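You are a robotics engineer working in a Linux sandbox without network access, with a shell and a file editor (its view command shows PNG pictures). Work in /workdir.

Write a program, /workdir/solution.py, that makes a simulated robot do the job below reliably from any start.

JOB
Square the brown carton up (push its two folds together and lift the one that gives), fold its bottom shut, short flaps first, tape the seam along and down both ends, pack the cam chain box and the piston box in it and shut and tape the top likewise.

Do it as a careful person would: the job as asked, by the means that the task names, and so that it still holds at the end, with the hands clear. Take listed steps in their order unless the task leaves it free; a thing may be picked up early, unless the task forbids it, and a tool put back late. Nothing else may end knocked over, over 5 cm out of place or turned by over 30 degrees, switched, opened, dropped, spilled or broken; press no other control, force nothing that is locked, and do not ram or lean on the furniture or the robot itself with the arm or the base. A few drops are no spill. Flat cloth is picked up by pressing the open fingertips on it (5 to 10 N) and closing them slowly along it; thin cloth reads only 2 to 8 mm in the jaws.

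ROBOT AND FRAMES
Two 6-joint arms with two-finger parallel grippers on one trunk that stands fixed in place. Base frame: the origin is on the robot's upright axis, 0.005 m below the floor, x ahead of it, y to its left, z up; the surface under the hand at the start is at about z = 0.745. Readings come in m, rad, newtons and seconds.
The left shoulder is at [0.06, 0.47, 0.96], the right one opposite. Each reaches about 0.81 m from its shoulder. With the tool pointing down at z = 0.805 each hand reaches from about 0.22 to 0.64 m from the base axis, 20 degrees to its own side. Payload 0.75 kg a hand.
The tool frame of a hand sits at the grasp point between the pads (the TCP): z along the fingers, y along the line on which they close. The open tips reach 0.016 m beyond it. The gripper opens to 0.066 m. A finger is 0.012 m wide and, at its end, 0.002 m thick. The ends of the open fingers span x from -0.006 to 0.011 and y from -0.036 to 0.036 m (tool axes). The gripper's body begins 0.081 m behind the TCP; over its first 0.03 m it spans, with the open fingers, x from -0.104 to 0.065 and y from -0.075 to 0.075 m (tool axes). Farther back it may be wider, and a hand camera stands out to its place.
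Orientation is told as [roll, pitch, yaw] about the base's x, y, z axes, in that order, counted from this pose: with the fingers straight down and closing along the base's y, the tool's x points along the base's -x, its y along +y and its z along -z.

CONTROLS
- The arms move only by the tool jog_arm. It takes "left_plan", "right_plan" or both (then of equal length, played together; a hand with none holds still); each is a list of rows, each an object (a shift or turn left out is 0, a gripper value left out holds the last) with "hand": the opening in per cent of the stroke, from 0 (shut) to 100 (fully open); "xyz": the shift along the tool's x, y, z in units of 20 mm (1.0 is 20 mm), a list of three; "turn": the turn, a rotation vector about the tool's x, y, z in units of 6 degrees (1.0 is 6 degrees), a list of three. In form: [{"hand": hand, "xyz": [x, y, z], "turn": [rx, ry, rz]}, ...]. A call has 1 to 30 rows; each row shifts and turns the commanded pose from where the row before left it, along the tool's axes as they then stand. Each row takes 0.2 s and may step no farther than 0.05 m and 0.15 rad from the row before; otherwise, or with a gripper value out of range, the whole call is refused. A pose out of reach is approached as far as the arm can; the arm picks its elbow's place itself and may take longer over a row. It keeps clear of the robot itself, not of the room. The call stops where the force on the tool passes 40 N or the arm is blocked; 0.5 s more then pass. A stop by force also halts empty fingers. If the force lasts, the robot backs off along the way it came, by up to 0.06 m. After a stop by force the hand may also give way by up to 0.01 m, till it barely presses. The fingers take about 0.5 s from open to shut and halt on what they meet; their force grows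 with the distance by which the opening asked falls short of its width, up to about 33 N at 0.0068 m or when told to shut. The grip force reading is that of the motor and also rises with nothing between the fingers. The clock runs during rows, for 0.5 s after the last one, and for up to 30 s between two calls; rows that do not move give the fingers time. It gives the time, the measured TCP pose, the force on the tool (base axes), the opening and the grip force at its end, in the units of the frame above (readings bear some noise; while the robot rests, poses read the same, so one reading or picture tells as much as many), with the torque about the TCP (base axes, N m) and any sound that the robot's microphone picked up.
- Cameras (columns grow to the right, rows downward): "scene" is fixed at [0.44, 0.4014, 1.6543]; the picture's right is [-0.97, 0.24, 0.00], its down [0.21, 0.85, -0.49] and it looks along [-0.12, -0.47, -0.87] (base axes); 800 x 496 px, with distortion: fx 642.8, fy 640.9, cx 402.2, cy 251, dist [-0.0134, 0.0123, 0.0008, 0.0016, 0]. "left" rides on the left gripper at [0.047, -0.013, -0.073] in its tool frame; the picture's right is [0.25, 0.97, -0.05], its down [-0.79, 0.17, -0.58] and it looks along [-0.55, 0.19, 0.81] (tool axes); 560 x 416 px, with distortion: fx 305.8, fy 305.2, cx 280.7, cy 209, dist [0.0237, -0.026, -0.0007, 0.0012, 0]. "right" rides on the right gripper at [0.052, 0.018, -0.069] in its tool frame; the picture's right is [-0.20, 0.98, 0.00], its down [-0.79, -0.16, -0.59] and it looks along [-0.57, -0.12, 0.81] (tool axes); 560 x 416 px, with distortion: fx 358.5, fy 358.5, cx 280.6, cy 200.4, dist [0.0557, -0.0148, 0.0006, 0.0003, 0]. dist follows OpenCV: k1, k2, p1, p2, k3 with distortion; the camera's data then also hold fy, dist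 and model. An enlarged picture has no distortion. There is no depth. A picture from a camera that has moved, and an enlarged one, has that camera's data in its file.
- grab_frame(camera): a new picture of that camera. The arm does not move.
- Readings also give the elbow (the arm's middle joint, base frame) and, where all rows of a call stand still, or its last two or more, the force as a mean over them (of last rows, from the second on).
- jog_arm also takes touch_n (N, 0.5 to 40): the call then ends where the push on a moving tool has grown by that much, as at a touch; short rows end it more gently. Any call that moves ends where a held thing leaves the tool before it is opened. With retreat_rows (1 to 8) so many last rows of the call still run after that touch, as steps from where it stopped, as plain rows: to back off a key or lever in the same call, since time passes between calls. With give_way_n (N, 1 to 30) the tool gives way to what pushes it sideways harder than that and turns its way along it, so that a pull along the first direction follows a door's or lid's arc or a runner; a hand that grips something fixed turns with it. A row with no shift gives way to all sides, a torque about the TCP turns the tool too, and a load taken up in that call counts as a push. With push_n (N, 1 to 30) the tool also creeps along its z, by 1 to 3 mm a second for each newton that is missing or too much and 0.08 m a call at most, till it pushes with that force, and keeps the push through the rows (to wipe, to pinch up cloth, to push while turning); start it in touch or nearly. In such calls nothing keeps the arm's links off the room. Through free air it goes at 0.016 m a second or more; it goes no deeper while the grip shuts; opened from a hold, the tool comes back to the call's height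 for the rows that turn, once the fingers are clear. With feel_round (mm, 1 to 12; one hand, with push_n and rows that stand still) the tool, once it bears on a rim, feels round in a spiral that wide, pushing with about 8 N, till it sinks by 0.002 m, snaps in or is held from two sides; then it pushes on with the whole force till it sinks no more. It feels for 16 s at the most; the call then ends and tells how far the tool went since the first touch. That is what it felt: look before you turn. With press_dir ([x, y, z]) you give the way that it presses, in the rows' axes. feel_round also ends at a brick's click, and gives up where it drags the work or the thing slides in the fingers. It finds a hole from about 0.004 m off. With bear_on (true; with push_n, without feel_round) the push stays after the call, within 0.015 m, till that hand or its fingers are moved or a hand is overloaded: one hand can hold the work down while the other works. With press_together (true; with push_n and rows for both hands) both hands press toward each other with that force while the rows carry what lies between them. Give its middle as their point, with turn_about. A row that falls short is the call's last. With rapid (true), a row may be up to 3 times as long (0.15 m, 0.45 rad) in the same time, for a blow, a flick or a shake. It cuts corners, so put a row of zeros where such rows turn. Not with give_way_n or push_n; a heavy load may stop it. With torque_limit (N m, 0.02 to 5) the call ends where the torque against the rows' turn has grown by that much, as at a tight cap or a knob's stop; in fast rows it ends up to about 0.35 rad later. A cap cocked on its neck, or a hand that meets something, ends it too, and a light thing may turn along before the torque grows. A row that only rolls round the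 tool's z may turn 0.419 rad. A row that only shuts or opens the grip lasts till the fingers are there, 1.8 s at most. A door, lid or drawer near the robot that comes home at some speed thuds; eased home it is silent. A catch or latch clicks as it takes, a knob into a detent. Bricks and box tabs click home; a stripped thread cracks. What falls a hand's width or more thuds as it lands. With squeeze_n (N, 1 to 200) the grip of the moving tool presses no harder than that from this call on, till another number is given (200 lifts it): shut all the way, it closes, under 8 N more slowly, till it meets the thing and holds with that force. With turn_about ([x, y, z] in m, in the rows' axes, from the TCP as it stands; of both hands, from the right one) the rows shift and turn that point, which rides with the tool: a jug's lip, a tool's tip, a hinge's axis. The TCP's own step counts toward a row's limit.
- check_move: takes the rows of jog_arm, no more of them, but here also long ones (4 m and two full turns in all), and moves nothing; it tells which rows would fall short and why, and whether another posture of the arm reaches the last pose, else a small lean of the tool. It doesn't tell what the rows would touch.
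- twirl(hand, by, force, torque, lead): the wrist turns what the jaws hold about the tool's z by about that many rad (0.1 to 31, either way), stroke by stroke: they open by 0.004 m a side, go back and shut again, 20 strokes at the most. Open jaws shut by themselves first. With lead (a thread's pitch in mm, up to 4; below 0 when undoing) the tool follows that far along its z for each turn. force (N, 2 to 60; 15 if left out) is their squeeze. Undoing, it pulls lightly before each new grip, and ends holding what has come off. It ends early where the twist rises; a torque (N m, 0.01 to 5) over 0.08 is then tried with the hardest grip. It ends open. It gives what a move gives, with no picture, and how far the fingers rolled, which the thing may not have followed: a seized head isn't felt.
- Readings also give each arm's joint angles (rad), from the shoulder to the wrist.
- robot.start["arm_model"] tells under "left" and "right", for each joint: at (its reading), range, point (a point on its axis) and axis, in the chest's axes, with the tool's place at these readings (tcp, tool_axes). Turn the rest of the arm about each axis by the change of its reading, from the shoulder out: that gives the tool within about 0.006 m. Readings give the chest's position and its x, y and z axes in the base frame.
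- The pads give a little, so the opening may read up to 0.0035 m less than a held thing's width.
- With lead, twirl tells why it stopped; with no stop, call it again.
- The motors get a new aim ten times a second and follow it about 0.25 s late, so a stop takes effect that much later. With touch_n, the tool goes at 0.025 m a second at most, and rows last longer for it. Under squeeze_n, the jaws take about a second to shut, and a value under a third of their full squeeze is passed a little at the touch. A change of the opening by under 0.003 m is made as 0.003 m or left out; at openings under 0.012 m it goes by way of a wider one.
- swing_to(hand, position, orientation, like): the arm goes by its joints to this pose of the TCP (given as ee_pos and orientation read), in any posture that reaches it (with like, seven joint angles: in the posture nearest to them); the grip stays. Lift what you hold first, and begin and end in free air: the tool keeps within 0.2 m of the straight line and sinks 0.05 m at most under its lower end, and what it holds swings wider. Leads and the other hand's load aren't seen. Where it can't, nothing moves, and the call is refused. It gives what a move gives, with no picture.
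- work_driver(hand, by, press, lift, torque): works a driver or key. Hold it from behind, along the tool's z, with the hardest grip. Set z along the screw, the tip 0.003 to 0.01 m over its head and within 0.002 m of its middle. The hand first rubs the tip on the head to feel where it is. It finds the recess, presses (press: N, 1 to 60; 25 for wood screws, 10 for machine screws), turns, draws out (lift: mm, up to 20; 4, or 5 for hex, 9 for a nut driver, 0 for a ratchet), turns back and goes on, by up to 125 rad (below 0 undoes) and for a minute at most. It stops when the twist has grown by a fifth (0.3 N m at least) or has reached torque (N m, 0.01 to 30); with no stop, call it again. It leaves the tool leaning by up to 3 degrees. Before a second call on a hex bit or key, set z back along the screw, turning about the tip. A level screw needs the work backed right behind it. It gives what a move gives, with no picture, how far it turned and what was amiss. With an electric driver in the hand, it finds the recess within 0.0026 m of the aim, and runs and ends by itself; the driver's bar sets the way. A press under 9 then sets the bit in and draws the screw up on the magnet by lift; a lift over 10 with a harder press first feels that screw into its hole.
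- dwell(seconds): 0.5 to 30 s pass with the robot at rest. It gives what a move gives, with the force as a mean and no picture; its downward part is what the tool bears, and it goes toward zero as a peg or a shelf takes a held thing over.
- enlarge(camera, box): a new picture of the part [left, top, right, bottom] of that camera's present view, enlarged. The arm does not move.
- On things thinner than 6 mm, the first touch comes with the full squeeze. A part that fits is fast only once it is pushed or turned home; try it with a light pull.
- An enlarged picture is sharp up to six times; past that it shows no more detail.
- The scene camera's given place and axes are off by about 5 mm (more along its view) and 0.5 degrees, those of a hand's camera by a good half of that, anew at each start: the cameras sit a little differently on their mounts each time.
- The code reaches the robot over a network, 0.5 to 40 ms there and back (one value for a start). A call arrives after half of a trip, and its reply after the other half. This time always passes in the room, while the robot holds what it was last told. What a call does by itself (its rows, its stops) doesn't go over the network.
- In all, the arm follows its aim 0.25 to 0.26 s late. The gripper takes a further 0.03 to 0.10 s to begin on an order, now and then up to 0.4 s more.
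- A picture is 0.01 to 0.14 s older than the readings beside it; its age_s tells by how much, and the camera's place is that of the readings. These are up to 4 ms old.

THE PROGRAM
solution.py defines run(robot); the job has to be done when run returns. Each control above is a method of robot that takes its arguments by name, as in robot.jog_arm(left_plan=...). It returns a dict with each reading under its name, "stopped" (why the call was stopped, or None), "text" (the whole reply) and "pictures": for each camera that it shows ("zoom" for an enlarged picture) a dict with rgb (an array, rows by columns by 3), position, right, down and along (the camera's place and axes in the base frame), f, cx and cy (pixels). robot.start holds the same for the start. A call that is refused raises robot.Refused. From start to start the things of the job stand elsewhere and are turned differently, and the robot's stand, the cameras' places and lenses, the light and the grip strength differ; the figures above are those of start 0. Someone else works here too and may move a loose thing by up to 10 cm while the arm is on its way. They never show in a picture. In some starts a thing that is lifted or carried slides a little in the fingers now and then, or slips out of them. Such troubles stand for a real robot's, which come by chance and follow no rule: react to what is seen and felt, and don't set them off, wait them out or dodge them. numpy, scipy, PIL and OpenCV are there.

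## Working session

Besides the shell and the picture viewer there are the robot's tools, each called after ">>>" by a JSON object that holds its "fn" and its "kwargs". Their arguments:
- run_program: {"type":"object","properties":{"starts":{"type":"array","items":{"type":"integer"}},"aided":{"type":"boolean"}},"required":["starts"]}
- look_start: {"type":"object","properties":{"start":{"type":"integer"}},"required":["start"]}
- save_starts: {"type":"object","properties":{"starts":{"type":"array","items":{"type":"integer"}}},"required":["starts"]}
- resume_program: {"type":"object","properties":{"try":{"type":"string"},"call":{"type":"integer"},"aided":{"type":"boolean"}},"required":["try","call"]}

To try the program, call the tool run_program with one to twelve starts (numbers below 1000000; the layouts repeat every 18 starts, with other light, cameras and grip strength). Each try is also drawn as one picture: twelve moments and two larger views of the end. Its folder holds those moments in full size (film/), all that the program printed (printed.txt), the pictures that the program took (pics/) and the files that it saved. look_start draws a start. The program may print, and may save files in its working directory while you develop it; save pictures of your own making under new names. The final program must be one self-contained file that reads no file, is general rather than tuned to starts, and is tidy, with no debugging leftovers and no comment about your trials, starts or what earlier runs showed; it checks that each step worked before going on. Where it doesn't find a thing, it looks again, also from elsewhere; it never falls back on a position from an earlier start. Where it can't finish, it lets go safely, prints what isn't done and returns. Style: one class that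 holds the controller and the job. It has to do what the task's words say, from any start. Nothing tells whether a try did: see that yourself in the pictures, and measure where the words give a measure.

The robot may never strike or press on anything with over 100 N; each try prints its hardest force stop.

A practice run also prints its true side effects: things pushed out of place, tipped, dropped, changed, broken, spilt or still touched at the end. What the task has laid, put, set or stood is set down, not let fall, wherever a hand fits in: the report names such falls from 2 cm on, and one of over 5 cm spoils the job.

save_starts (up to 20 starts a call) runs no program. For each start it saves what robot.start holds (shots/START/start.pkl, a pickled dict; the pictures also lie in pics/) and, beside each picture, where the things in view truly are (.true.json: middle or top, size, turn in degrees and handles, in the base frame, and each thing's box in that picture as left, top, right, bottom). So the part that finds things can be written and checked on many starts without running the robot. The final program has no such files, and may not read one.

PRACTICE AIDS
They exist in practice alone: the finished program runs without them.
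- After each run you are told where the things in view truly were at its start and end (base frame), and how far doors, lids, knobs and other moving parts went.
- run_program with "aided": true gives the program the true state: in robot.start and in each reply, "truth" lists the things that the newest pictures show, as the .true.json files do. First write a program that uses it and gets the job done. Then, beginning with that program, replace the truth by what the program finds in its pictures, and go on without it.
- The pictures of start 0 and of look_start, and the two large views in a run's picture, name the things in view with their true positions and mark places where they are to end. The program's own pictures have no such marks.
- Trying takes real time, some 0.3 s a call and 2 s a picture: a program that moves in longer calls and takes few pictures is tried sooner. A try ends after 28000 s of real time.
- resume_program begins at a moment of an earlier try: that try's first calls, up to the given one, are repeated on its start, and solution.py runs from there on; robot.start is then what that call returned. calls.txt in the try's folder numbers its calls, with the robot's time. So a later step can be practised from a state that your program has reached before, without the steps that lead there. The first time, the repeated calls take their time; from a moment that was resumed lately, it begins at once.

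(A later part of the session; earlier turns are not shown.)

```bash
cd /workdir && cat parts/00_head.py parts/05_pictures.py
```

```text
"""Squares up a flat carton, shuts and tapes its bottom, packs two boxes and shuts and tapes its top.

Lengths are in metres. A pose is a pair (position, rotation matrix) in the base frame. The carton's
level axes are u (along its seam, toward the robot's right) and v (across it, away from the robot).
A step that fails raises RuntimeError.
"""
import functools
import itertools
from types import SimpleNamespace

import cv2
import numpy as np
from scipy import sparse
from scipy.spatial.transform import Rotation

X, Y, Z = np.eye(3)
DEG = np.pi / 180
ORIGIN = np.zeros(3), np.eye(3)

# The robot
HANDS = ("left", "right")
SIDE = {"left": 1, "right": -1}
OTHER = {"left": "right", "right": "left"}
SHOULDER = {hand: np.array([0.06, 0.47 * SIDE[hand], 0.96]) for hand in HANDS}
DRAWN_BASE = {hand: (SHOULDER[hand], np.eye(3)) for hand in HANDS}  # as the readings have it
JOINT_SIGN = {"left": np.array([-1, 1, 1, -1, 1, -1]), "right": np.ones(6)}
JOINT_LOW = np.array([-3.054, -1.815, 0.035, -3.054, -1.8326, -3.054])
JOINT_HIGH = np.array([3.054, 1.2217, 3.1067, 3.054, 2.199, 3.054])
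UPPER_ARM = np.array([0.0595, 0, 0.3])
FOREARM = 0.3
WRIST_TO_TCP = 0.1997
EASY_REACH = 0.55  # from the shoulder to the wrist
JOINT_FRICTION = np.array([3.6, 10.8, 5.9, 3.5, 4.8, 5]) * 1e-3  # rad by which an unloaded joint stops short
LOAD_FRICTION = 0.2  # the share of its load that a joint loses to friction
JOINT_SAG = np.array([0, 3.5, 1.95, 9.7, 5.7, 8.6]) * 1e-3  # rad per N m of the arm's own weight
JOINT_STIFFNESS = np.array([123, 135, 200, 30, 68, 25])  # N m per rad
TOOL_DOWN = np.diag([-1.0, 1, -1])
FINGERTIP = np.array([0.003, 0, 0.016])
FINGER_CORNERS = np.array([(-5, -1, 18), (10, -1, 18), (-5, 4, 18), (10, 4, 18),
                           (-31, -2, -56), (29, -2, -56), (-31, 20, -56), (29, 20, -56)]) * 1e-3
DECK = (np.array([0, 0, 0.81]), np.eye(3), np.array([0.185, 0.6, 0.025]))

# What the self-calibration expects: the spread of the joints' offsets, of their play, of the arms' bases and the cameras' mounts
OFFSET_SPREAD = np.array([15, 12, 8, 50, 15, 30]) * 1e-3
PLAY_SPREAD = np.array([1, 1, 1.5, 3, 2, 3]) * 1e-3
BASE_SPREAD = np.repeat((0.0015, 0.004), 3)
MOUNT_SPREAD = {"left": (0.003, 0.005), "right": (0.003, 0.005), "scene": (0.01, 0.01)}
SURVEY = {  # a camera's place, its roll in degrees and the sign of the wrist's bend: postures that tell the offsets apart
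    "left": [(0.4, 0.1, 1.05, -90, 1), (0.2, 0.1, 0.95, 180, 1), (0.4, 0, 1.15, 90, 1), (0.2, 0.4, 1.05, 90, 1),
             (0.3, 0.3, 1.05, 90, 1), (0.3, 0.3, 1.05, -90, -1), (0.3, 0.3, 1.3, -90, -1)],
    "right": [(0.2, 0.1, 1.05, -90, 1), (0.4, -0.3, 1.15, 180, 1), (0.4, -0.4, 1.05, 180, 1), (0.2, -0.6, 0.95, 180, 1),
              (0.4, -0.4, 1.15, 0, 1), (0.2, 0.1, 1.05, -90, -1), (0.4, -0.4, 1.15, 0, -1)]}

TRIES = 4  # of each stage of the job
FOUND = 0.5  # the share of a thing's outline that must lie on edges in the pictures

# The carton, measured from the middle of its walls
HALF_LENGTH, HALF_WIDTH, HALF_HEIGHT = 0.1235, 0.0885, 0.0535
LONG_WALL, SHORT_WALL, FLAP = 0.24, 0.17, 0.086
CARD, FLAP_REACH = 0.0035, 0.137
HINGES = 0.0505, 0.047  # of the long flaps and of the short ones
BENCH_X = 0.34, 0.395  # how far ahead of the robot it is shut, at least and at most
OUTERMOST = np.array([  # for each of the two: how far the carton and the hands reach out from there, and how high
    [(156, -422, 151), (190, -350, 120), (212, -300, 78), (145, -270, 0), (145, 0, 0), (145, 190, 0), (193, 193, 137)],
    [(188, -409, 93), (287, -367, 187), (231, -279, 50), (145, -270, 0), (145, 0, 0), (145, 190, 0), (193, 193, 137)]]) * 1e-3
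MIDDLE_HEIGHT = {"lying": HALF_WIDTH, "bottom up": FLAP_REACH, "top up": HALF_HEIGHT}

# The tape gun, in its own axes: x from the handle to the nose, z up from the plate that it lies on
GUN_HALF = np.array([0.1535, 0.0625, 0.029])
GUN_GRIP = np.array([-0.048, -0.0175, -0.003])
GUN_TOE = np.array([0.146, -0.058, -0.029])
GUN_IN_TOOL = np.diag([1.0, -1, -1])
ROLL = np.array([0.0365, 0.009, 0])
ROLLER = np.array([0.1412, -0.0505, 0])
ROLL_RADIUS, HUB_RADIUS, ROLLER_RADIUS, TAPE_HALF = 0.054, 0.0377, 0.012, 0.024
HANDLE, HANDLE_HALF = np.array([-0.088, -0.0175, -0.001]), np.array([0.0655, 0.011, 0.017])

# The other things: the boxes' sizes and colours, and the half sizes of the leaflet's face and how far it leans back
BOXES = {"cam chain box": (np.array([0.106, 0.05, 0.027]), "red"), "piston box": (np.array([0.072, 0.052, 0.05]), "blue")}
LEAFLET_HALF, LEAFLET_LEAN = np.array([0.001, 0.21, 0.15]), 30


# ---------------------------------------------------------------------------------- geometry
def vec(*values):
    return np.array(values, float)


def norm(a):
    return np.linalg.norm(a, axis=-1)


def unit(a):
    return a / np.linalg.norm(a, axis=-1, keepdims=True)


def rot(vector):
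    """The rotation matrix of a rotation vector."""
    return cv2.Rodrigues(np.asarray(vector, float))[0]


def rotvec(matrix):
    return Rotation.from_matrix(matrix).as_rotvec()


def wrap(angle):
    return (angle + np.pi) % (2 * np.pi) - np.pi


def level(a):
    return a * vec(1, 1, 0)


def heading(a):
    return np.arctan2(a[1], a[0])


def toward(a, b, degrees):
    """The direction a, turned by so many degrees toward the direction b at right angles to it."""
    return a * np.cos(degrees * DEG) + b * np.sin(degrees * DEG)


def frame(z, x):
    """The rotation with this z axis whose x axis is nearest to x."""
    z = unit(z)
    y = unit(np.cross(z, x))
    return np.column_stack([np.cross(y, z), y, z])


def tip_at(point, rotation):
    """The tool pose that has the fingertips at this point."""
    return point - rotation @ FINGERTIP, rotation


def composed(outer, inner):
    """A pose that is given in the axes of another, in the axes in which that one is given."""
    return outer[0] + outer[1] @ inner[0], outer[1] @ inner[1]


def nudged(pose, change):
    """The pose after a shift along its own axes and a turn about them, given as six numbers."""
    return composed(pose, (change[:3], rot(change[3:6])))


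def shifted(pose, shift):
    return pose[0] + shift, pose[1]


def between(a, b, count):
    """So many evenly spaced poses after a, the last one being b."""
    turn = rotvec(b[1] @ a[1].T)
    return [(a[0] + (b[0] - a[0]) * t, rot(turn * t) @ a[1]) for t in np.arange(1, count + 1) / count]


def steps_between(a, b, step, turn):
    return int(max(norm(b[0] - a[0]) / step, norm(rotvec(b[1] @ a[1].T)) / turn) - 1e-6) + 1


def block_distance(balls, block):
    """How far each ball (x, y, z, radius) is from a block (middle, rotation, half sizes)."""
    middle, rotation, half = block
    out = abs((balls[:, :3] - middle) @ rotation) - half
    return norm(np.maximum(out, 0)) + np.minimum(out.max(1), 0) - balls[:, 3]


def distance(points, block):
    """How far the nearest of the points is from a block."""
    return block_distance(np.c_[points, np.zeros(len(points))], block).min()


# ---------------------------------------------------------------------------------- arm model
def chain(base, q):
    """The tool's pose, and a point and the axis of every joint, for an arm whose shoulder has the pose base."""
    shoulder, turn = base[0], base[1] @ rot(Z * q[0])
    upper = turn @ rot(Y * q[1])
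    elbow = shoulder + upper @ UPPER_ARM
    fore = upper @ rot(Y * q[2])
    wrist = elbow + FOREARM * fore[:, 2]
    rolled = fore @ rot(Z * q[3])
    tool = rolled @ rot(Y * q[4]) @ rot(Z * q[5])
    points = np.array([shoulder, shoulder, elbow, wrist, wrist, wrist])
    axes = np.array([turn[:, 2], turn[:, 1], turn[:, 1], fore[:, 2], rolled[:, 1], tool[:, 2]])
    return (wrist + WRIST_TO_TCP * tool[:, 2], tool), points, axes


def forward(base, q):
    return chain(base, q)[0]


def jacobian(base, q):
    (tcp, _), points, axes = chain(base, q)
    return np.hstack([np.cross(axes, tcp - points), axes]).T


def inverse(base, pose):
    """The joint angles that give this pose with the elbow up: one set for each way of the wrist."""
    wrist = (pose[0] - WRIST_TO_TCP * pose[1][:, 2] - base[0]) @ base[1]
    upper, crook = norm(UPPER_ARM), np.arctan2(UPPER_ARM[0], UPPER_ARM[2])
    cosine = (wrist @ wrist - upper ** 2 - FOREARM ** 2) / (2 * upper * FOREARM)
    if abs(cosine) > 0.99:
        return []
    bend = np.arccos(cosine)
    q1, q3 = heading(wrist), bend + crook
    q2 = np.arctan2(norm(wrist[:2]), wrist[2]) - np.arctan2(FOREARM * np.sin(bend), upper + FOREARM * cosine) - crook
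    rest = (base[1] @ rot(Z * q1) @ rot(Y * (q2 + q3))).T @ pose[1]
    q4, q5, q6 = heading(rest[:, 2]), np.arccos(np.clip(rest[2, 2], -1, 1)), np.arctan2(rest[2, 1], -rest[2, 0])
    return [vec(q1, q2, q3, q4, q5, q6), vec(q1, q2, q3, wrap(q4 + np.pi), -q5, wrap(q6 + np.pi))]


def weight_torque(base, q):
    """The torque that the arm's own weight puts on each joint."""
    (_, tool), points, axes = chain(base, q)
    shoulder, elbow, wrist = points[1:4]
    masses = vec(0, 0.8, 0.32, 0.41, 0.115, 0.6)
    places = np.array([shoulder, shoulder + 0.69 * (elbow - shoulder), elbow + 0.35 * (wrist - elbow),
                       elbow + 0.84 * (wrist - elbow), wrist + 0.047 * tool[:, 2], wrist + tool @ vec(-0.025, 0, 0.11)])
    moments = np.array([masses[j:] @ (places[j:] - points[j]) for j in range(6)])
    return (axes * np.cross(moments, -9.81 * Z)).sum(1)


def pressing(base, pose, force, point=FINGERTIP):
    """The aim with which the soft arm, held at this pose, presses with this force at a point of the tool."""
    give = np.zeros(6)
    for q in inverse(base, pose)[:1]:
        slope = jacobian(base, q)
        give = slope @ (slope.T @ np.r_[force, np.cross(pose[1] @ point, force)] / JOINT_STIFFNESS)
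    return pose[0] + give[:3], rot(give[3:]) @ pose[1]


def gripper_balls(opening):
    """Balls (x, y, z, radius) in the tool's axes that cover the gripper and its cameras."""
    finger = [(-0.001, 0.001, 0.014, 0.002), (0.007, 0.001, 0.014, 0.002), (-0.003, 0.002, 0.003, 0.005),
              (0.007, 0.002, 0.003, 0.005), (-0.007, 0.004, -0.012, 0.007), (0.008, 0.004, -0.012, 0.007),
              (-0.013, 0.006, -0.03, 0.009), (0.011, 0.006, -0.03, 0.009), (-0.019, 0.009, -0.052, 0.012),
              (0.017, 0.009, -0.052, 0.012), (0, 0.009, -0.07, 0.02)]
    balls = [(x, side * (opening / 2 + y), z, r) for side in (-1, 1) for x, y, z, r in finger]
    balls += [(x, y, -0.096, 0.016) for x in (-0.008, 0.008) for y in np.linspace(-0.062, 0.062, 7)]
    balls += [(-0.02, 0, -0.108, 0.031), (-0.094, 0, -0.112, 0.031), (-0.06, 0, -0.125, 0.016),
              (0.05, -0.012, -0.071, 0.016), (0.05, 0.012, -0.071, 0.016), (0, 0, -0.15, 0.032), (0, 0, -0.2, 0.04)]
    return np.array(balls)


# ---------------------------------------------------------------------------------- pictures
def skew(a):
    return np.cross(np.eye(3), a[..., None, :])


def project(view, points):
    """The pixels at which points appear in a view, and their depths."""
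    local = (points - view.eye) @ view.axes
    depth = local[..., 2]
    return local[..., :2] / np.maximum(depth, 0.02)[..., None] * view.focal + view.centre, depth


def rays(view, pixels):
    flat = (pixels - view.centre) / view.focal
    return unit(flat @ view.axes[:, :2].T + view.axes[:, 2])


def match_features(views):
    """Points seen in three views or more: their rough places, and rows of (view, point, column, row)."""
    sift, pixels, looks = cv2.SIFT_create(2000, contrastThreshold=0.02), [], []
    for view in views:
        keys, look = sift.detectAndCompute(cv2.cvtColor(view.rgb, cv2.COLOR_RGB2GRAY), view.clear)
        pixels.append(np.array([key.pt for key in keys]).reshape(-1, 2) - 0.25)
        looks.append(np.sqrt(look / look.sum(1, keepdims=True)) if len(keys) > 2 else np.zeros((2, 128), "f4"))
    first = np.cumsum([0, *map(len, pixels)])
    links = [np.zeros((0, 2), int)]
    for (i, a), (j, b) in itertools.combinations(enumerate(views), 2):
        pairs = np.array([(best.queryIdx, best.trainIdx) for best, second in cv2.BFMatcher().knnMatch(looks[i], looks[j], k=2)
                          if best.distance < 0.75 * second.distance], int).reshape(-1, 2)
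        ray_a, ray_b, base = rays(a, pixels[i][pairs[:, 0]]), rays(b, pixels[j][pairs[:, 1]]), b.eye - a.eye
        pairs = pairs[abs(np.cross(ray_a, ray_b) @ base) < 0.02 + 0.15 * norm(base)]
        if len(pairs) >= 14:
            flat_a, flat_b = (pixels[i][pairs[:, 0]] - a.centre) / a.focal, (pixels[j][pairs[:, 1]] - b.centre) / b.focal
            agree = cv2.findEssentialMat(flat_a, flat_b, np.eye(3), cv2.RANSAC, 0.999, 0.003)[1]
            if agree is not None and agree.sum() >= 14:
                links.append(pairs[agree.ravel() > 0] + first[[i, j]])
    links = np.vstack(links)
    graph = sparse.coo_matrix((np.ones(len(links)), links.T), shape=(first[-1], first[-1]))
    track = sparse.csgraph.connected_components(graph, directed=False)[1]
    seen_in, pixels = np.repeat(np.arange(len(views)), np.diff(first)), np.vstack(pixels)
    points, sightings = [], []
    for label in np.flatnonzero(np.bincount(track) >= 3):
        members = np.flatnonzero(track == label)
        across = np.array([np.eye(3) - np.outer(ray, ray) for ray in (rays(views[seen_in[m]], pixels[m]) for m in members)])
        if len(set(seen_in[members])) == len(members) and np.linalg.eigvalsh(across.sum(0))[0] > 0.03:
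            sightings += [(seen_in[m], len(points), *pixels[m]) for m in members]
            points.append(np.linalg.solve(across.sum(0), sum(part @ views[i].eye for part, i in zip(across, seen_in[members]))))
    return np.array(points), np.array(sightings)


def edge_distances(view):
    """For each of twelve directions, how far every pixel is from an edge that runs about that way."""
    if view.edges is None:
        red, green, blue = cv2.split(np.log(view.rgb.astype("f4") + 12))
        layers = [cv2.GaussianBlur(layer, (0, 0), blur) for layer, blur in
                  (((red + green + blue) / 3, 0.8), (2.5 * (red - green), 1.2), (1.5 * (green - blue), 1.2))]
        slopes = np.array([cv2.Sobel(layer, -1, 1, 0) + 1j * cv2.Sobel(layer, -1, 0, 1) for layer in layers]) / 8
        slope = np.sqrt((slopes ** 2).sum(0)) * 1000
        weakest = max(12, 2.5 * np.median(abs(slope[view.clear > 0])))
        found = (cv2.Canny(slope.real.astype("i2"), slope.imag.astype("i2"), weakest, 2 * weakest, L2gradient=True) > 0) & (view.clear > 0)
        view.edges = np.array([cv2.distanceTransform(np.uint8(~found | (abs(np.cos(np.angle(slope) - way)) > 0.27)), cv2.DIST_L2, 3).clip(0, 999)
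                               for way in np.arange(12) * np.pi / 12], "f2")
    return view.edges


def hidden(eye, points, blocks):
    """Which points lie behind one of the blocks."""
    behind = np.zeros(len(points), bool)
    for middle, rotation, half in blocks:
        start, ray = (eye - middle) @ rotation, (points - eye) @ rotation + 1e-12
        crossings = (np.multiply.outer((-1, 1), half - 0.0003)[:, None] - start) / ray
        enters, leaves = crossings.min(0).max(1), crossings.max(0).min(1)
        behind |= (0 < enters) & (enters < np.minimum(leaves, 1))
    return behind


def lookup(layer, pixels):
    column, row = np.moveaxis(np.rint(np.clip(pixels, 0, vec(*layer.shape[1::-1]) - 1)).astype(int), -1, 0)
    return layer[row, column]


def sighted(view, shape):
    """Which strokes of a shape show in a view, and their directions, their weights and how far they may be off."""
    middles, ends, normals = shape[0].swapaxes(0, 1)
    pixels, depth = project(view, middles)
    run = 2 * (project(view, ends)[0] - pixels)
    shown = (depth > 0.03) & (abs(((normals - middles) * unit(middles - view.eye)).sum(1)) < 1)
    shown[shown] = ~hidden(view.eye, middles[shown], shape[1])
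    return shown, heading(run.T)[shown], np.minimum(norm(run), 10)[shown], np.maximum(1, view.near / depth[shown])


def edge_gap(view, pixels, way):
    """How far strokes at these pixels are from an edge that runs their way, and whether the pixels are clear."""
    column, row = np.moveaxis(np.rint(np.clip(pixels, 0, vec(*view.clear.shape[::-1]) - 1)).astype(int), -1, 0)
    return edge_distances(view)[np.rint(way * 12 / np.pi).astype(int) % 12, row, column].astype("f4"), view.clear[row, column]


def support(view, pixels, way, reach):
    """From 1 for a stroke on an edge to 0 for one that is so many pixels off, and whether its pixel is clear."""
    gap, clear = edge_gap(view, pixels, way)
    return np.maximum(1 - gap / reach, 0), clear


def agreement(views, shape):
    """The share of a shape's outline that lies on edges in the views; it is lower where little of it shows."""
    met = seen = 0
    for view in views:
        shown, way, weight, slack = sighted(view, shape)
        near, clear = support(view, project(view, shape[0][shown, 0])[0], way, 2.2 * slack)
        met, seen = met + weight @ (clear * (near > 0)), seen + weight @ clear
    return met / (seen + 40)


def linearised(views, model, values, spread):
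    """For each view: the pixels of the strokes that show, how they move with each value, and what sighted tells of them."""
    shape = model(values)
    middles = np.array([shape[0][:, 0]] + [(model(values + step) if step.any() else shape)[0][:, 0] for step in np.diag(0.1 * spread)])
    for view in views:
        shown, way, weight, slack = sighted(view, shape)
        pixels = project(view, middles[:, shown])[0]
        yield view, pixels[0], (pixels[1:] - pixels[0]) / 0.1, way, weight * lookup(view.clear, pixels[0]), slack


def refine(views, model, values, spread):
    """The values near these with which the shape model(values) lies best on the views' edges.

    A random search finds the right edges, and least squares then settle on them.
    """
    random, spread, change = np.random.default_rng(0), vec(*spread), np.zeros(len(values))
    for scale, reach in ((1, 10), (0.5, 6), (0.25, 3.5)):
        parts = list(linearised(views, model, values + change * spread, spread))
        mean, variance = np.zeros(len(values)), np.eye(len(values)) * scale ** 2
        for _ in range(4):
            tries = random.multivariate_normal(mean, variance, 120)
            score = sum(support(view, pixels + np.tensordot(tries, slope, 1), way, reach * slack)[0] @ weight
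                        for view, pixels, slope, way, weight, slack in parts) - ((change + tries) ** 2).sum(1)
            best = tries[np.argsort(-score)[:15]]
            mean, variance = best.mean(0), 0.85 * (best - mean).T @ (best - mean) / len(best) + 0.15 * variance
        change += mean
    for reach in (2, 1.5, 1.2, 1.2):
        normal, pull = np.eye(len(values)), -change
        for view, pixels, slope, way, weight, slack in linearised(views, model, values + change * spread, spread):
            across = np.c_[-np.sin(way), np.cos(way)]
            behind, gap, ahead = edge_gap(view, pixels + np.multiply.outer((-1.5, 0, 1.5), across), way)[0]
            trust = weight / 30 / slack ** 2 / (1 + (gap / reach / slack) ** 2) ** 2
            effect = (slope * across).sum(2)
            normal, pull = normal + effect * trust @ effect.T, pull + effect @ (trust * gap * np.sign(behind - ahead))
        change += np.linalg.solve(normal, pull)
    return values + change * spread


def sweep(views, model, seeds, reach, step, count):
    """The most promising values: each seed is shifted over a grid of its first two values, x and y."""
    shifts = np.arange(-reach, reach + 1e-6, step)
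    grid = np.array(list(itertools.product(shifts, shifts, [0])))
    found = []
    for seed in seeds:
        shape, score = model(seed), 0
        for view in views:
            shown, way, weight, _ = sighted(view, shape)
            few = slice(None, None, len(way) // 80 + 1)
            pixels, depth = project(view, shape[0][shown, 0][few] + grid[:, None])
            near, clear = support(view, pixels, way[few], 2 + step * view.focal[0] / np.maximum(depth, 0.2))
            score = score + (clear * (near - 0.2)) @ weight[few] * few.step
        found += [(score[k], vec(*(seed[:2] + grid[k, :2]), *seed[2:])) for k in np.argsort(-score)[:2]]
    return [values for _, values in sorted(found, key=lambda entry: -entry[0])[:count]]


def tinted(view, colour):
    """Which pixels are strongly red or strongly blue."""
    red, green, blue = cv2.split(np.log(cv2.blur(view.rgb, (3, 3)).astype("f4") + 12))
    return (blue - red > 0.35) if colour == "blue" else (red - green > 0.5) & (red - green > green - blue + 0.3)


def colour_spots(views, colour, height):
    """The places at this height where small patches of a colour show, the plainest first."""
    grid = np.stack(np.meshgrid(np.arange(0.12, 0.8, 0.005), np.arange(-0.9, 0.6, 0.005), [height], indexing="ij"), -1)[:, :, 0]
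    met = seen = 0
    for view in views:
        pixels = project(view, grid)[0]
        met, seen = met + lookup(view.clear & tinted(view, colour), pixels), seen + lookup(view.clear, pixels)
    share = met / (seen + 0.5)
    contrast = cv2.GaussianBlur(share, (0, 0), 4) - cv2.GaussianBlur(share, (0, 0), 10)
    peaks = (contrast == cv2.dilate(contrast, np.ones((13, 13)))) & (contrast > 0.05)
    return grid[peaks][np.argsort(-contrast[peaks])]


# ---------------------------------------------------------------------------------- shapes
# A shape is a pair: short strokes along a thing's outline, and the blocks that it is made of. A stroke is three
# points: its middle, its end and the tip of a normal. The longer the normal, the more exactly edge-on the surface
# must be seen for the stroke to show; sharp edges have none.
def line(a, b, count, weight=1, normal=np.zeros(3)):
    """Strokes from a to b; a weight below 1 shortens each."""
    return np.linspace(a, b, 2 * count + 1)[1::2, None] + np.array([np.zeros(3), (b - a) * weight / count / 2, normal])


def circle(centre, radius):
    points = [centre + radius * toward(X, Y, angle) for angle in range(0, 361, 10)]
    return np.vstack([line(a, b, 1) for a, b in itertools.pairwise(points)])


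def joined(*shapes):
    return np.vstack([strokes for strokes, _ in shapes]), [block for _, blocks in shapes for block in blocks]


def cylinder_shape(centre, radius, half):
    ends, outward = (centre - half * Z, centre + half * Z), [toward(X, Y, angle) for angle in range(0, 360, 10)]
    sides = [line(*ends, 8, normal=out / np.sin(5 * DEG)) + radius * out for out in outward]
    blocks = [(centre, rot(Z * angle * DEG), vec(0.96 * radius, 0.26 * radius, half)) for angle in range(0, 180, 30)]
    return np.vstack(sides + [circle(end, radius) for end in ends]), blocks


def placed(shape, pose):
    strokes, blocks = shape
    return pose[0] + strokes @ pose[1].T, [(*composed(pose, block), block[2]) for block in blocks]


def box_shape(half, middle=np.zeros(3), rounding=0):
    strokes = []
    for axis, a, b in itertools.product(range(3), (-1, 1), (-1, 1)):
        along, first, second = np.roll(np.diag([1, a, b]), axis, 1)
        ends = [middle + (half - rounding) * (end + first + second) for end in (-along, along)]
        outward = [toward(first, second, angle) for angle in (11, 34, 56, 79)] if rounding else [np.zeros(3)]
        strokes += [line(*ends, 10, normal=out / np.sin(11.5 * DEG)) + rounding * out for out in outward]
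    return np.vstack(strokes), [(middle, np.eye(3), half - 0.4 * rounding)]


CUBE = box_shape(np.ones(3))[0]


def outline(block):
    """Points along the edges of a block."""
    return block[0] + CUBE[:, 0] * block[2] @ block[1].T


@functools.cache
def gun_shape():
    span = line(vec(0.093, 0.016, 0), vec(0.128, -0.051, 0), 12)
    band = np.vstack([span - TAPE_HALF * Z, span + TAPE_HALF * Z]), [(vec(0.107, -0.011, 0), rot(-Z * 62.5 * DEG), vec(0.051, 0.0005, TAPE_HALF))]
    corners = [vec(x, y, -0.027) for x, y in ((-0.01, 0.024), (-0.04, 0.023), (-0.04, -0.031), (0.096, -0.044), (0.135, -0.055))]
    plate = np.vstack([line(a, b, 9) for a, b in itertools.pairwise(corners)]), [(vec(0.035, -0.005, -0.028), np.eye(3), vec(0.074, 0.026, 0.001))]
    return joined(box_shape(HANDLE_HALF, HANDLE, 0.006), cylinder_shape(ROLL, ROLL_RADIUS, TAPE_HALF), band, plate,
                  cylinder_shape(ROLLER, ROLLER_RADIUS, 0.025), (circle(ROLL + TAPE_HALF * Z, HUB_RADIUS), []))


def carton_shape(corner, folds):
    """The carton with its ends along z, this angle between its walls and each end's four flaps folded by these angles."""
    across = SHORT_WALL / 2 * toward(X, Y, corner)
    corners = [a * LONG_WALL / 2 * X + b * across for a, b in ((-1, -1), (1, -1), (1, 1), (-1, 1))]
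    strokes, plates = [], []
    for a, b, hinge, pair in zip(corners, corners[1:] + corners[:1], HINGES * 2, np.transpose(folds)):
        along, half = unit(b - a), norm(b - a) / 2
        out = vec(along[1], -along[0], 0)
        plates.append(((a + b + CARD * out) / 2, np.c_[along, Z, out], vec(half, hinge, CARD / 2)))
        strokes += [line(point + CARD * out - hinge * Z, point + CARD * out + hinge * Z, 8) for point in (a, b)]
        for end, fold in zip((Z, -Z), pair):
            up, face = toward(end, -out, fold), toward(out, end, fold)
            first, last = a + hinge * end + 0.002 * along, b + hinge * end - 0.002 * along
            lip = line(first, last, 16, np.interp(fold, (75, 85), (1, 0.01 if hinge == HINGES[0] else 1)))  # tape hides a seam
            rim = np.vstack([line(first, first + FLAP * up, 7), line(last, last + FLAP * up, 7), lip + FLAP * up])
            strokes += [rim, rim + CARD * face, line(first, last, 16, np.clip(fold / 45, 0.01, 1)) + CARD * unit(face + out)]
            plates.append(((first + last + FLAP * up + CARD * face) / 2, np.c_[along, up, face], vec(half - 0.002, FLAP / 2, CARD / 2)))
    return np.vstack(strokes), plates
```

```bash
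cd /workdir && cat parts/10_motion.py parts/15_cameras.py
```

```text
class CartonPacker:
    """The controller of both arms, their cameras, and the job."""

    def __init__(self, robot):
        self.robot = robot
        self.reply = robot.start
        self.sounds = ""
        self.offset = {hand: np.zeros(6) for hand in HANDS}  # true joint angles less their readings
        self.base = dict(DRAWN_BASE)  # the true poses of the shoulders
        self.goal = {hand: self.joints(hand) for hand in HANDS}  # where the joints are meant to be
        self.trend = {hand: np.zeros(6) for hand in HANDS}  # which way each joint last went
        self.command = {hand: self.read_pose(hand) for hand in HANDS}
        self.load = {hand: (0, np.zeros(3)) for hand in HANDS}  # mass held and its place in the tool's axes
        self.held = {hand: np.zeros((0, 4)) for hand in HANDS}  # balls that cover what is held
        self.carried = {}  # for a hand that holds a thing: its name, where it was and the way that it was taken
        self.blocks = {"deck": DECK}  # what the arms keep clear of
        self.random = np.random.default_rng(0)
        self.table = self.taken = None  # its height, and points on it where nothing can be set down
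        self.packed, self.taped = set(), set()
        self.bench_x = None  # how far ahead of the robot the carton is worked on
        self.middle = self.u = self.v = self.posture = None  # the carton
        self.corner = 2  # the angle between its walls, in degrees
        self.folds = np.zeros((2, 4))  # how far its flaps are folded: first the end that faces up or the robot
        self.doubts = []  # other states (posture, corner, folds) that a step may have left it in
        self.gun_home = self.gun_in_hand = None
        self.mount = {}  # each camera's pose on what carries it
        for camera, picture in robot.start["pictures"].items():
            position, rotation = self.read_pose(camera) if camera in HANDS else ORIGIN
            self.mount[camera] = (picture["position"] - position) @ rotation, rotation.T @ frame(vec(*picture["along"]), picture["right"])

    # ------------------------------------------------------------------------------ readings
    def take_reply(self, reply):
        self.reply = reply
        self.sounds += " ".join(line for line in reply["text"].splitlines() if "heard" in line)

    def read_pose(self, hand):
        rotation = Rotation.from_euler("xyz", self.reply[hand + "_orientation"]).as_matrix() @ TOOL_DOWN
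        return np.array(self.reply[hand + "_ee_pos"]), rotation

    def joints(self, hand):
        """The true joint angles; their rounded readings are refined by the finer reading of the pose."""
        q = np.delete(self.reply[hand + "_joint angles"], 2) * JOINT_SIGN[hand]
        read, model, slope = self.read_pose(hand), forward(DRAWN_BASE[hand], q), jacobian(DRAWN_BASE[hand], q)
        error = np.r_[read[0] - model[0], rotvec(read[1] @ model[1].T)]
        return q + np.linalg.solve(slope.T @ slope + 1e-3 * np.eye(6), slope.T @ error) + self.offset[hand]

    def pose(self, hand):
        return forward(self.base[hand], self.joints(hand))

    def aim(self, hand):
        return forward(self.base[hand], self.goal[hand])

    def tip(self, hand):
        position, rotation = self.pose(hand)
        return position + rotation @ FINGERTIP

    def lag(self, hand):
        """How far the hand is held off its aim."""
        return self.pose(hand)[0] - self.aim(hand)[0]

    def force(self, hand):
        return norm(self.reply[hand + "_wrist_force"])

    def opening(self, hand):
        return self.reply[hand + "_opening"]

    # ------------------------------------------------------------------------------ motion
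    def order(self, hand, q):
        """The joint angles to ask for so that the arm comes to rest at q in spite of friction and weight."""
        self.trend[hand] = np.clip(self.trend[hand] + (q - self.goal[hand]) / 0.001, -1, 1)
        self.goal[hand] = q
        mass, place = self.load[hand]
        weight = -9.81 * mass * Z
        own = weight_torque(self.base[hand], q)
        carried = jacobian(self.base[hand], q).T @ np.r_[weight, np.cross(forward(self.base[hand], q)[1] @ place, weight)]
        friction = JOINT_FRICTION + LOAD_FRICTION * abs(own + carried) / JOINT_STIFFNESS
        return q - self.offset[hand] + friction * self.trend[hand] - JOINT_SAG * own - carried / JOINT_STIFFNESS

    def swing(self, hand, q):
        """Goes to q by the joints. This also fixes the commanded pose that later rows count from."""
        before = self.goal[hand]
        asked = self.order(hand, q)
        position, rotation = forward(DRAWN_BASE[hand], asked)
        try:
            reply = self.robot.swing_to(
                hand=hand, position=position.tolist(), like=np.insert(asked * JOINT_SIGN[hand], 2, 0).tolist(),
                orientation=Rotation.from_matrix(rotation @ TOOL_DOWN).as_euler("xyz").tolist())
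        except self.robot.Refused:
            self.goal[hand] = before
            return False
        self.command[hand] = position, rotation
        self.take_reply(reply)
        return not reply["stopped"]

    def anchor(self, hands=HANDS):
        """Makes the place where the hands are their aim."""
        for hand in hands:
            self.goal[hand], self.trend[hand] = self.joints(hand), np.zeros(6)
            self.command[hand] = self.read_pose(hand)
            self.swing(hand, self.goal[hand])

    def play(self, paths, grip=None):
        """Runs the hands together along equally long lists of joint angles."""
        rows = {hand: [] for hand in paths}
        for stage in zip(*paths.values()):
            targets = {hand: forward(DRAWN_BASE[hand], self.order(hand, q)) for hand, q in zip(paths, stage)}
            count = max(steps_between(self.command[hand], targets[hand], 0.048, 0.145) for hand in paths)
            for hand in paths:
                for position, rotation in between(self.command[hand], targets[hand], count):
                    last, axes = self.command[hand]
                    rows[hand].append({"xyz": (axes.T @ (position - last) / 0.02).tolist(),
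                                       "turn": (rotvec(axes.T @ rotation) / (6 * DEG)).tolist()})
                    self.command[hand] = position, rotation
        if grip is not None:
            for plan in rows.values():
                plan[0]["hand"] = grip
        for first in range(0, max(map(len, rows.values())), 30):
            self.take_reply(self.robot.jog_arm(**{hand + "_plan": rows[hand][first:first + 30] for hand in paths}))
            reason = self.reply["stopped"]
            if reason:
                self.anchor()
                raise RuntimeError(f"a move was stopped ({reason})")

    def postures(self, hand, pose):
        """The sets of joint angles within the joints' ranges that give this pose."""
        low, high = JOINT_LOW + self.offset[hand] + 0.02, JOINT_HIGH + self.offset[hand] - 0.02
        return [q for q in inverse(self.base[hand], pose) if (q > low).all() and (q < high).all()]

    def follow(self, hand, q, poses):
        """The joint angles that lead from q through closely spaced poses, or None if there are none."""
        path = []
        for pose in poses:
            near = [option for option in self.postures(hand, pose) if abs(option - q).max() < 0.8]
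            if not near:
                return None
            q = near[0]
            path.append(q)
        return path

    def entries(self, hand, way):
        """The postures at the first of these poses from which the hand can go on through all of them."""
        poses = [pose for a, b in zip(way, way[1:]) for pose in between(a, b, steps_between(a, b, 0.02, 0.1))]
        return [q for q in self.postures(hand, way[0]) if self.follow(hand, q, poses) is not None]

    def best_way(self, hand, ways):
        """The first of these ways that the hand can go without stretching its arm, else the one that stretches it least.

        The joints' friction makes a stretched arm trip its force stop. Gives None if the hand can go none.
        """
        def stretch(way):
            return max(EASY_REACH, *(norm(position - WRIST_TO_TCP * rotation[:, 2] - SHOULDER[hand]) for position, rotation in way))

        return next((way for way in sorted(ways, key=stretch) if self.entries(hand, way)), None)

    def move(self, ways, step=0.02, turn=0.1, grip=None):
        """Moves one hand or both along straight lines through equally long lists of poses."""
        poses = {hand: [self.aim(hand)] for hand in ways}
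        for stage in zip(*ways.values()):
            count = max(steps_between(poses[hand][-1], pose, step, turn) for hand, pose in zip(ways, stage))
            for hand, pose in zip(ways, stage):
                poses[hand] += between(poses[hand][-1], pose, count)
        paths = {hand: self.follow(hand, self.goal[hand], poses[hand][1:]) for hand in ways}
        if any(path is None for path in paths.values()):
            raise RuntimeError("a move leads out of reach")
        self.play(paths, grip)

    def move_to(self, hand, *poses, **how):
        self.move({hand: poses}, **how)

    def move_by(self, hand, shift, **how):
        self.move_to(hand, shifted(self.aim(hand), shift), **how)

    def press_down(self, hands, lag, most=0.025):
        """Lowers the hands till each is held so far above its aim by what it rests on."""
        for _ in range(int(most / 0.002)):
            free = [hand for hand in hands if self.lag(hand)[2] < lag]
            if not free:
                return
            self.move({hand: [shifted(self.aim(hand), -0.002 * Z)] for hand in free})
        raise RuntimeError("there is nothing under the fingers")

    def ease_down(self, hand, pose):
        """Lowers the hand bit by bit, and stops if it lands on anything too soon."""
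        for step in between(self.aim(hand), pose, steps_between(self.aim(hand), pose, 0.012, 0.1)):
            self.move_to(hand, step)
            if self.lag(hand)[2] > 0.008:
                raise RuntimeError(f"the {hand} hand has landed on something")

    def grip(self, hand, percent, squeeze=200):
        self.take_reply(self.robot.jog_arm(**{hand + "_plan": [{"hand": percent}] + [{}] * 5}, squeeze_n=squeeze))

    def dwell(self, seconds):
        self.take_reply(self.robot.dwell(seconds=seconds))

    # ------------------------------------------------------------------------------ paths through free air
    def arm_balls(self, hand, q):
        """Balls that cover what is held, the gripper and, in the last seven, the forearm."""
        (position, rotation), points, _ = chain(self.base[hand], q)
        tool = np.vstack([self.held[hand], gripper_balls(self.opening(hand))])
        forearm = points[2] + np.outer(np.linspace(0, 0.85, 7), points[3] - points[2])
        return np.vstack([np.c_[position + tool[:, :3] @ rotation.T, tool[:, 3]], np.c_[forearm, np.full(7, 0.04)]])

    def clearances(self, hand, q, other_arm):
        """The arm's distance from each block, from the other arm and from its own column and forearm."""
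        balls = self.arm_balls(hand, q)
        tool = balls[:-7]
        gaps = [block_distance(balls, block).min() for block in self.blocks.values()]
        for mine, theirs in ((balls, other_arm), (tool[:-2], balls[-7:-1])):
            gaps.append((norm(mine[:, None, :3] - theirs[:, :3]) - mine[:, None, 3] - theirs[:, 3]).min())
        gaps.append((norm(level(tool[:, :3] - SHOULDER[hand])) - tool[:, 3]).min() - 0.07)
        return np.array(gaps)

    def plan(self, hand, end, margin=0.025):
        """Joint angles between which straight moves lead to the end without touching anything, or None."""
        start, other_arm = self.goal[hand], self.arm_balls(OTHER[hand], self.goal[OTHER[hand]])
        ends = [(q, self.clearances(hand, q, other_arm)) for q in (start, end)]

        def free(q):  # near an end that is itself close to something, less than the margin will do
            needed = np.min([gaps - 0.004 + 0.03 * abs(q - near).max() for near, gaps in ends], axis=0)
            return (self.clearances(hand, q, other_arm) >= np.minimum(needed, margin)).all()

        def linked(a, b):
            shares = self.random.permutation(np.linspace(0, 1, int(abs(b - a).max() / 0.05) + 2))
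            return all(free(a + (b - a) * share) for share in shares)

        def raised(q, spread):
            q = q - vec(0, 0.3, 0.1, 0, 0, 0) * self.random.uniform(0, 2) + self.random.normal(0, spread, 6)
            return np.clip(q, JOINT_LOW + vec(0.2, 0.2, 0.5, 0.2, 0.2, 0.2), JOINT_HIGH - 0.2)

        if linked(start, end):
            return [end]
        for spread in np.linspace(0.05, 0.8, 400):
            a, b = raised(start, spread), raised(end, spread)
            if free(a) and free(b) and linked(start, a) and linked(b, end) and linked(a, b):
                return [a, end] if linked(a, end) else [b, end] if linked(start, b) else [a, b, end]
        return None

    def travel(self, hand, way, grip=None, wrist=0):
        """Goes through free air to the first pose of a way; wrist, if given, is the sign of the wrist's bend."""
        options = [q for q in self.entries(hand, way) if q[4] * wrist >= 0]
        options.sort(key=lambda q: abs(q - self.goal[hand]).sum() + 0.3 * abs(q[3:]).sum())
        corners = next(filter(None, (self.plan(hand, q) for q in options)), None)
        if corners is None:
            raise RuntimeError(f"the {hand} hand has no way to {way[0][0].round(2)}")
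        path = [self.goal[hand]]
        for corner in corners:
            for q in np.linspace(path[-1], corner, int(abs(corner - path[-1]).max()) + 2)[1:]:
                if q[4] * path[-1][4] < 0 or min(abs(q[4]), abs(path[-1][4])) < 0.2:  # rows can't cross a straight wrist
                    self.play({hand: path[1:]})
                    self.swing(hand, q)
                    path = [self.goal[hand]]
                change = abs(q - path[-1])
                path += list(np.linspace(path[-1], q, int(np.ceil(max(change[:3].sum() / 0.09, change[3:].sum() / 0.13))) + 1)[1:])
        self.play({hand: path[1:]})
        if norm(self.lag(hand)) > 0.006 or abs(self.joints(hand) - self.goal[hand]).max() > 0.04:
            self.swing(hand, self.goal[hand])
        if abs(self.joints(hand) - self.goal[hand]).max() > 0.06:
            self.anchor([hand])
            raise RuntimeError(f"the {hand} hand did not get where it should")
        if grip is not None:
            self.grip(hand, grip)

    # ------------------------------------------------------------------------------ cameras
    def snap(self, camera):
        return self.view_from(camera, self.robot.grab_frame(camera=camera)["pictures"][camera])

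    def close_up(self, point, radius):
        """The scene camera's enlarged view of what lies within this radius of a point."""
        whole = self.view_from("scene", self.robot.start["pictures"]["scene"])
        pixel, depth = project(whole, point)
        size = vec(*whole.clear.shape[::-1])
        half = np.minimum(radius * whole.focal / depth, size / 2)
        box = np.clip(pixel, half, size - half) + np.outer((-1, 1), half)
        return self.view_from("scene", self.robot.enlarge(camera="scene", box=box.astype(int).ravel().tolist())["pictures"]["zoom"])

    def view_from(self, camera, picture):
        """The picture freed of distortion, with the joints' readings at this moment."""
        lens = np.array([[picture["f"], 0, picture["cx"]], [0, picture.get("fy", picture["f"]), picture["cy"]], [0, 0, 1]])
        view = SimpleNamespace(camera=camera, focal=lens.diagonal()[:2], centre=lens[:2, 2], edges=None, near=0.33,
                               readings={hand: self.joints(hand) - self.offset[hand] for hand in HANDS})
        view.rgb, view.filled = (cv2.undistort(layer, lens, vec(*picture.get("dist", np.zeros(5))))
                                 for layer in (picture["rgb"], np.full(picture["rgb"].shape[:2], 255, np.uint8)))
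        self.locate(view)
        self.mask_arms(view)
        return view

    def locate(self, view, play=0):
        """Works out where the view's camera truly was."""
        camera = view.camera
        carrier = forward(self.base[camera], view.readings[camera] + self.offset[camera] + play) if camera in HANDS else ORIGIN
        view.eye, view.axes = composed(carrier, self.mount[camera])

    def mask_arms(self, view):
        """Marks the pixels that no part of the arms hides."""
        view.clear = view.filled // 255
        for hand in HANDS:
            q = view.readings[hand] + self.offset[hand]
            (position, rotation), (_, shoulder, elbow, *_), _ = chain(self.base[hand], q)
            balls = np.vstack([self.arm_balls(hand, q)[-7 if hand == view.camera else len(self.held[hand]):],
                               np.c_[np.linspace(shoulder - 0.08 * Z, elbow, 8), np.full(8, 0.045)]])
            for pixel, depth, radius in zip(*project(view, balls[:, :3]), balls[:, 3] + 0.008):
                if depth > radius + 0.03:
                    cv2.circle(view.clear, pixel.astype(int).tolist(), int(view.focal[0] * radius / depth), 0, -1)
            for side in (-1, 1):
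                pixels, depth = project(view, position + (FINGER_CORNERS + self.opening(hand) / 2 * Y) * vec(1, side, 1) @ rotation.T)
                if depth.min() > 0:
                    cv2.fillConvexPoly(view.clear, cv2.convexHull(pixels.astype("i4")), 0)
        view.clear = cv2.erode(view.clear, np.ones((7, 7)), borderValue=0)

    def look(self, hand, eye, target, rolls=range(0, 360, 30), wrist=0):
        """Takes the hand's camera to a place and faces the target. Gives a list of that view, empty if there is no way."""
        along, (place, axes) = unit(target - eye), self.mount[hand]
        other_arm, options = self.arm_balls(OTHER[hand], self.goal[OTHER[hand]]), []
        for roll in rolls:
            rotation = frame(along, np.cross(along, Z)) @ rot(Z * roll * DEG) @ rot(-X * 5 * DEG) @ axes.T  # above the fingers
            options += [q for q in self.postures(hand, (eye - rotation @ place, rotation))
                        if q[4] * wrist >= 0 and abs(q[4]) > 0.25 and q[2] > 0.75 and self.clearances(hand, q, other_arm).min() > 0.02]
        if not options:
            return []
        easiest = min(options, key=lambda q: abs(q - self.goal[hand]).sum())
        self.travel(hand, [forward(self.base[hand], easiest)], wrist=easiest[4])
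        if hand in self.carried or self.opening(hand) > 0.06:
            self.dwell(0.5)
        else:
            self.grip(hand, 100)
        return [self.snap(hand)]

    def overview(self, hand):
        """Views from above of the hand's half of the table."""
        stations = {"left": ((0.48, 0.42), (0.22, 0.2), (0, -0.1)), "right": ((-0.55, -0.55), (-0.3, -0.2))}[hand]
        return [view for y, target in stations for view in self.look(hand, vec(0.32, y, 1.2), vec(0.42, target, 0.75))]

    def rest(self, hand):
        """Takes the hand up and out to its own side."""
        self.travel(hand, [(vec(0.3, 0.6 * SIDE[hand], 1.1), frame(toward(-Z, X, 20), -X))], wrist=1)

    def calibrate(self, views):
        """Finds the joints' offsets and the cameras' mounts with which all views agree on where things are.

        This is a bundle adjustment. Gives the points that it used.
        """
        points, sightings = match_features(views)
        if len(points) < 60:
            raise RuntimeError("the cameras see too little to calibrate the arms")
        seen_in, point = sightings[:, :2].T.astype(int)
        flat = np.array([(pixel - views[i].centre) / views[i].focal for i, pixel in zip(seen_in, sightings[:, 2:])])
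        spreads = {camera: np.repeat(spread, 3) for camera, spread in MOUNT_SPREAD.items()} | dict.fromkeys(range(len(views)), PLAY_SPREAD)
        for hand in HANDS:
            spreads[hand, "offset"], spreads[hand, "base"] = OFFSET_SPREAD, BASE_SPREAD
        slot, prior = {key: k for k, key in enumerate(spreads)}, np.concatenate(list(spreads.values())) ** -2.0
        change, offset, base, mount = np.zeros((len(slot), 6)), self.offset, self.base, self.mount
        for tolerance in np.maximum(0.05 * 0.75 ** np.arange(24), 0.002):
            effect = np.zeros((len(views), 6, len(slot), 6))  # of the unknowns on the place and turn of each view
            for i, view in enumerate(views):
                self.locate(view, change[slot[i]])
                effect[i, :, slot[view.camera]] = np.kron(np.eye(2), view.axes)
                if view.camera in HANDS:
                    _, pivots, axes = chain(self.base[view.camera], view.readings[view.camera] + self.offset[view.camera])
                    effect[i, :, slot[i]] = effect[i, :, slot[view.camera, "offset"]] = np.c_[np.cross(axes, view.eye - pivots), axes].T
                    effect[i, :, slot[view.camera, "base"]] = np.eye(6) + np.kron([[0, 1], [0, 0]], skew(pivots[0] - view.eye))
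            axes = np.array([view.axes for view in views])[seen_in]
            sight = points[point] - np.array([view.eye for view in views])[seen_in]
            local = np.einsum("nji,nj->ni", axes, sight)
            depth = np.maximum(local[:, 2:], 0.05)
            error = local[:, :2] / depth - flat
            weight = (tolerance ** 2 + (error ** 2).sum(1, keepdims=True)) ** -0.5
            by_point = (axes[:, :, :2] - axes[:, :, 2:] * (local[:, :2] / depth)[:, None]).swapaxes(1, 2) * (weight / depth)[:, None]
            by_rest = np.concatenate([-by_point, by_point @ skew(sight)], 2) @ effect.reshape(len(views), 6, -1)[seen_in]
            rest = np.concatenate([by_rest, (error * weight)[..., None]], 2)
            sums = np.zeros((len(points), 3, 3 + rest.shape[2]))
            np.add.at(sums, point, by_point.swapaxes(1, 2) @ np.concatenate([by_point, rest], 2))
            follows = np.linalg.solve(sums[..., :3] + 10 * np.eye(3), sums[..., 3:])  # the points are eliminated first
            rest = (rest - by_point @ follows[point]).reshape(-1, rest.shape[2])
            normal = rest.T @ rest
            step = -np.linalg.solve(normal[:-1, :-1] + np.diag(prior), normal[:-1, -1] + prior * change.ravel())
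            points, change = points - follows @ np.r_[step, 1], change + step.reshape(-1, 6)
            self.offset = {hand: offset[hand] + change[slot[hand, "offset"]] for hand in HANDS}
            self.base = {hand: nudged(base[hand], change[slot[hand, "base"]]) for hand in HANDS}
            self.mount = {camera: nudged(mount[camera], change[slot[camera]]) for camera in mount}
        if np.median(norm(error)) > 0.003:
            raise RuntimeError("the cameras' views do not agree")
        return points[np.bincount(point, norm(error) < 0.003) >= 3]
```

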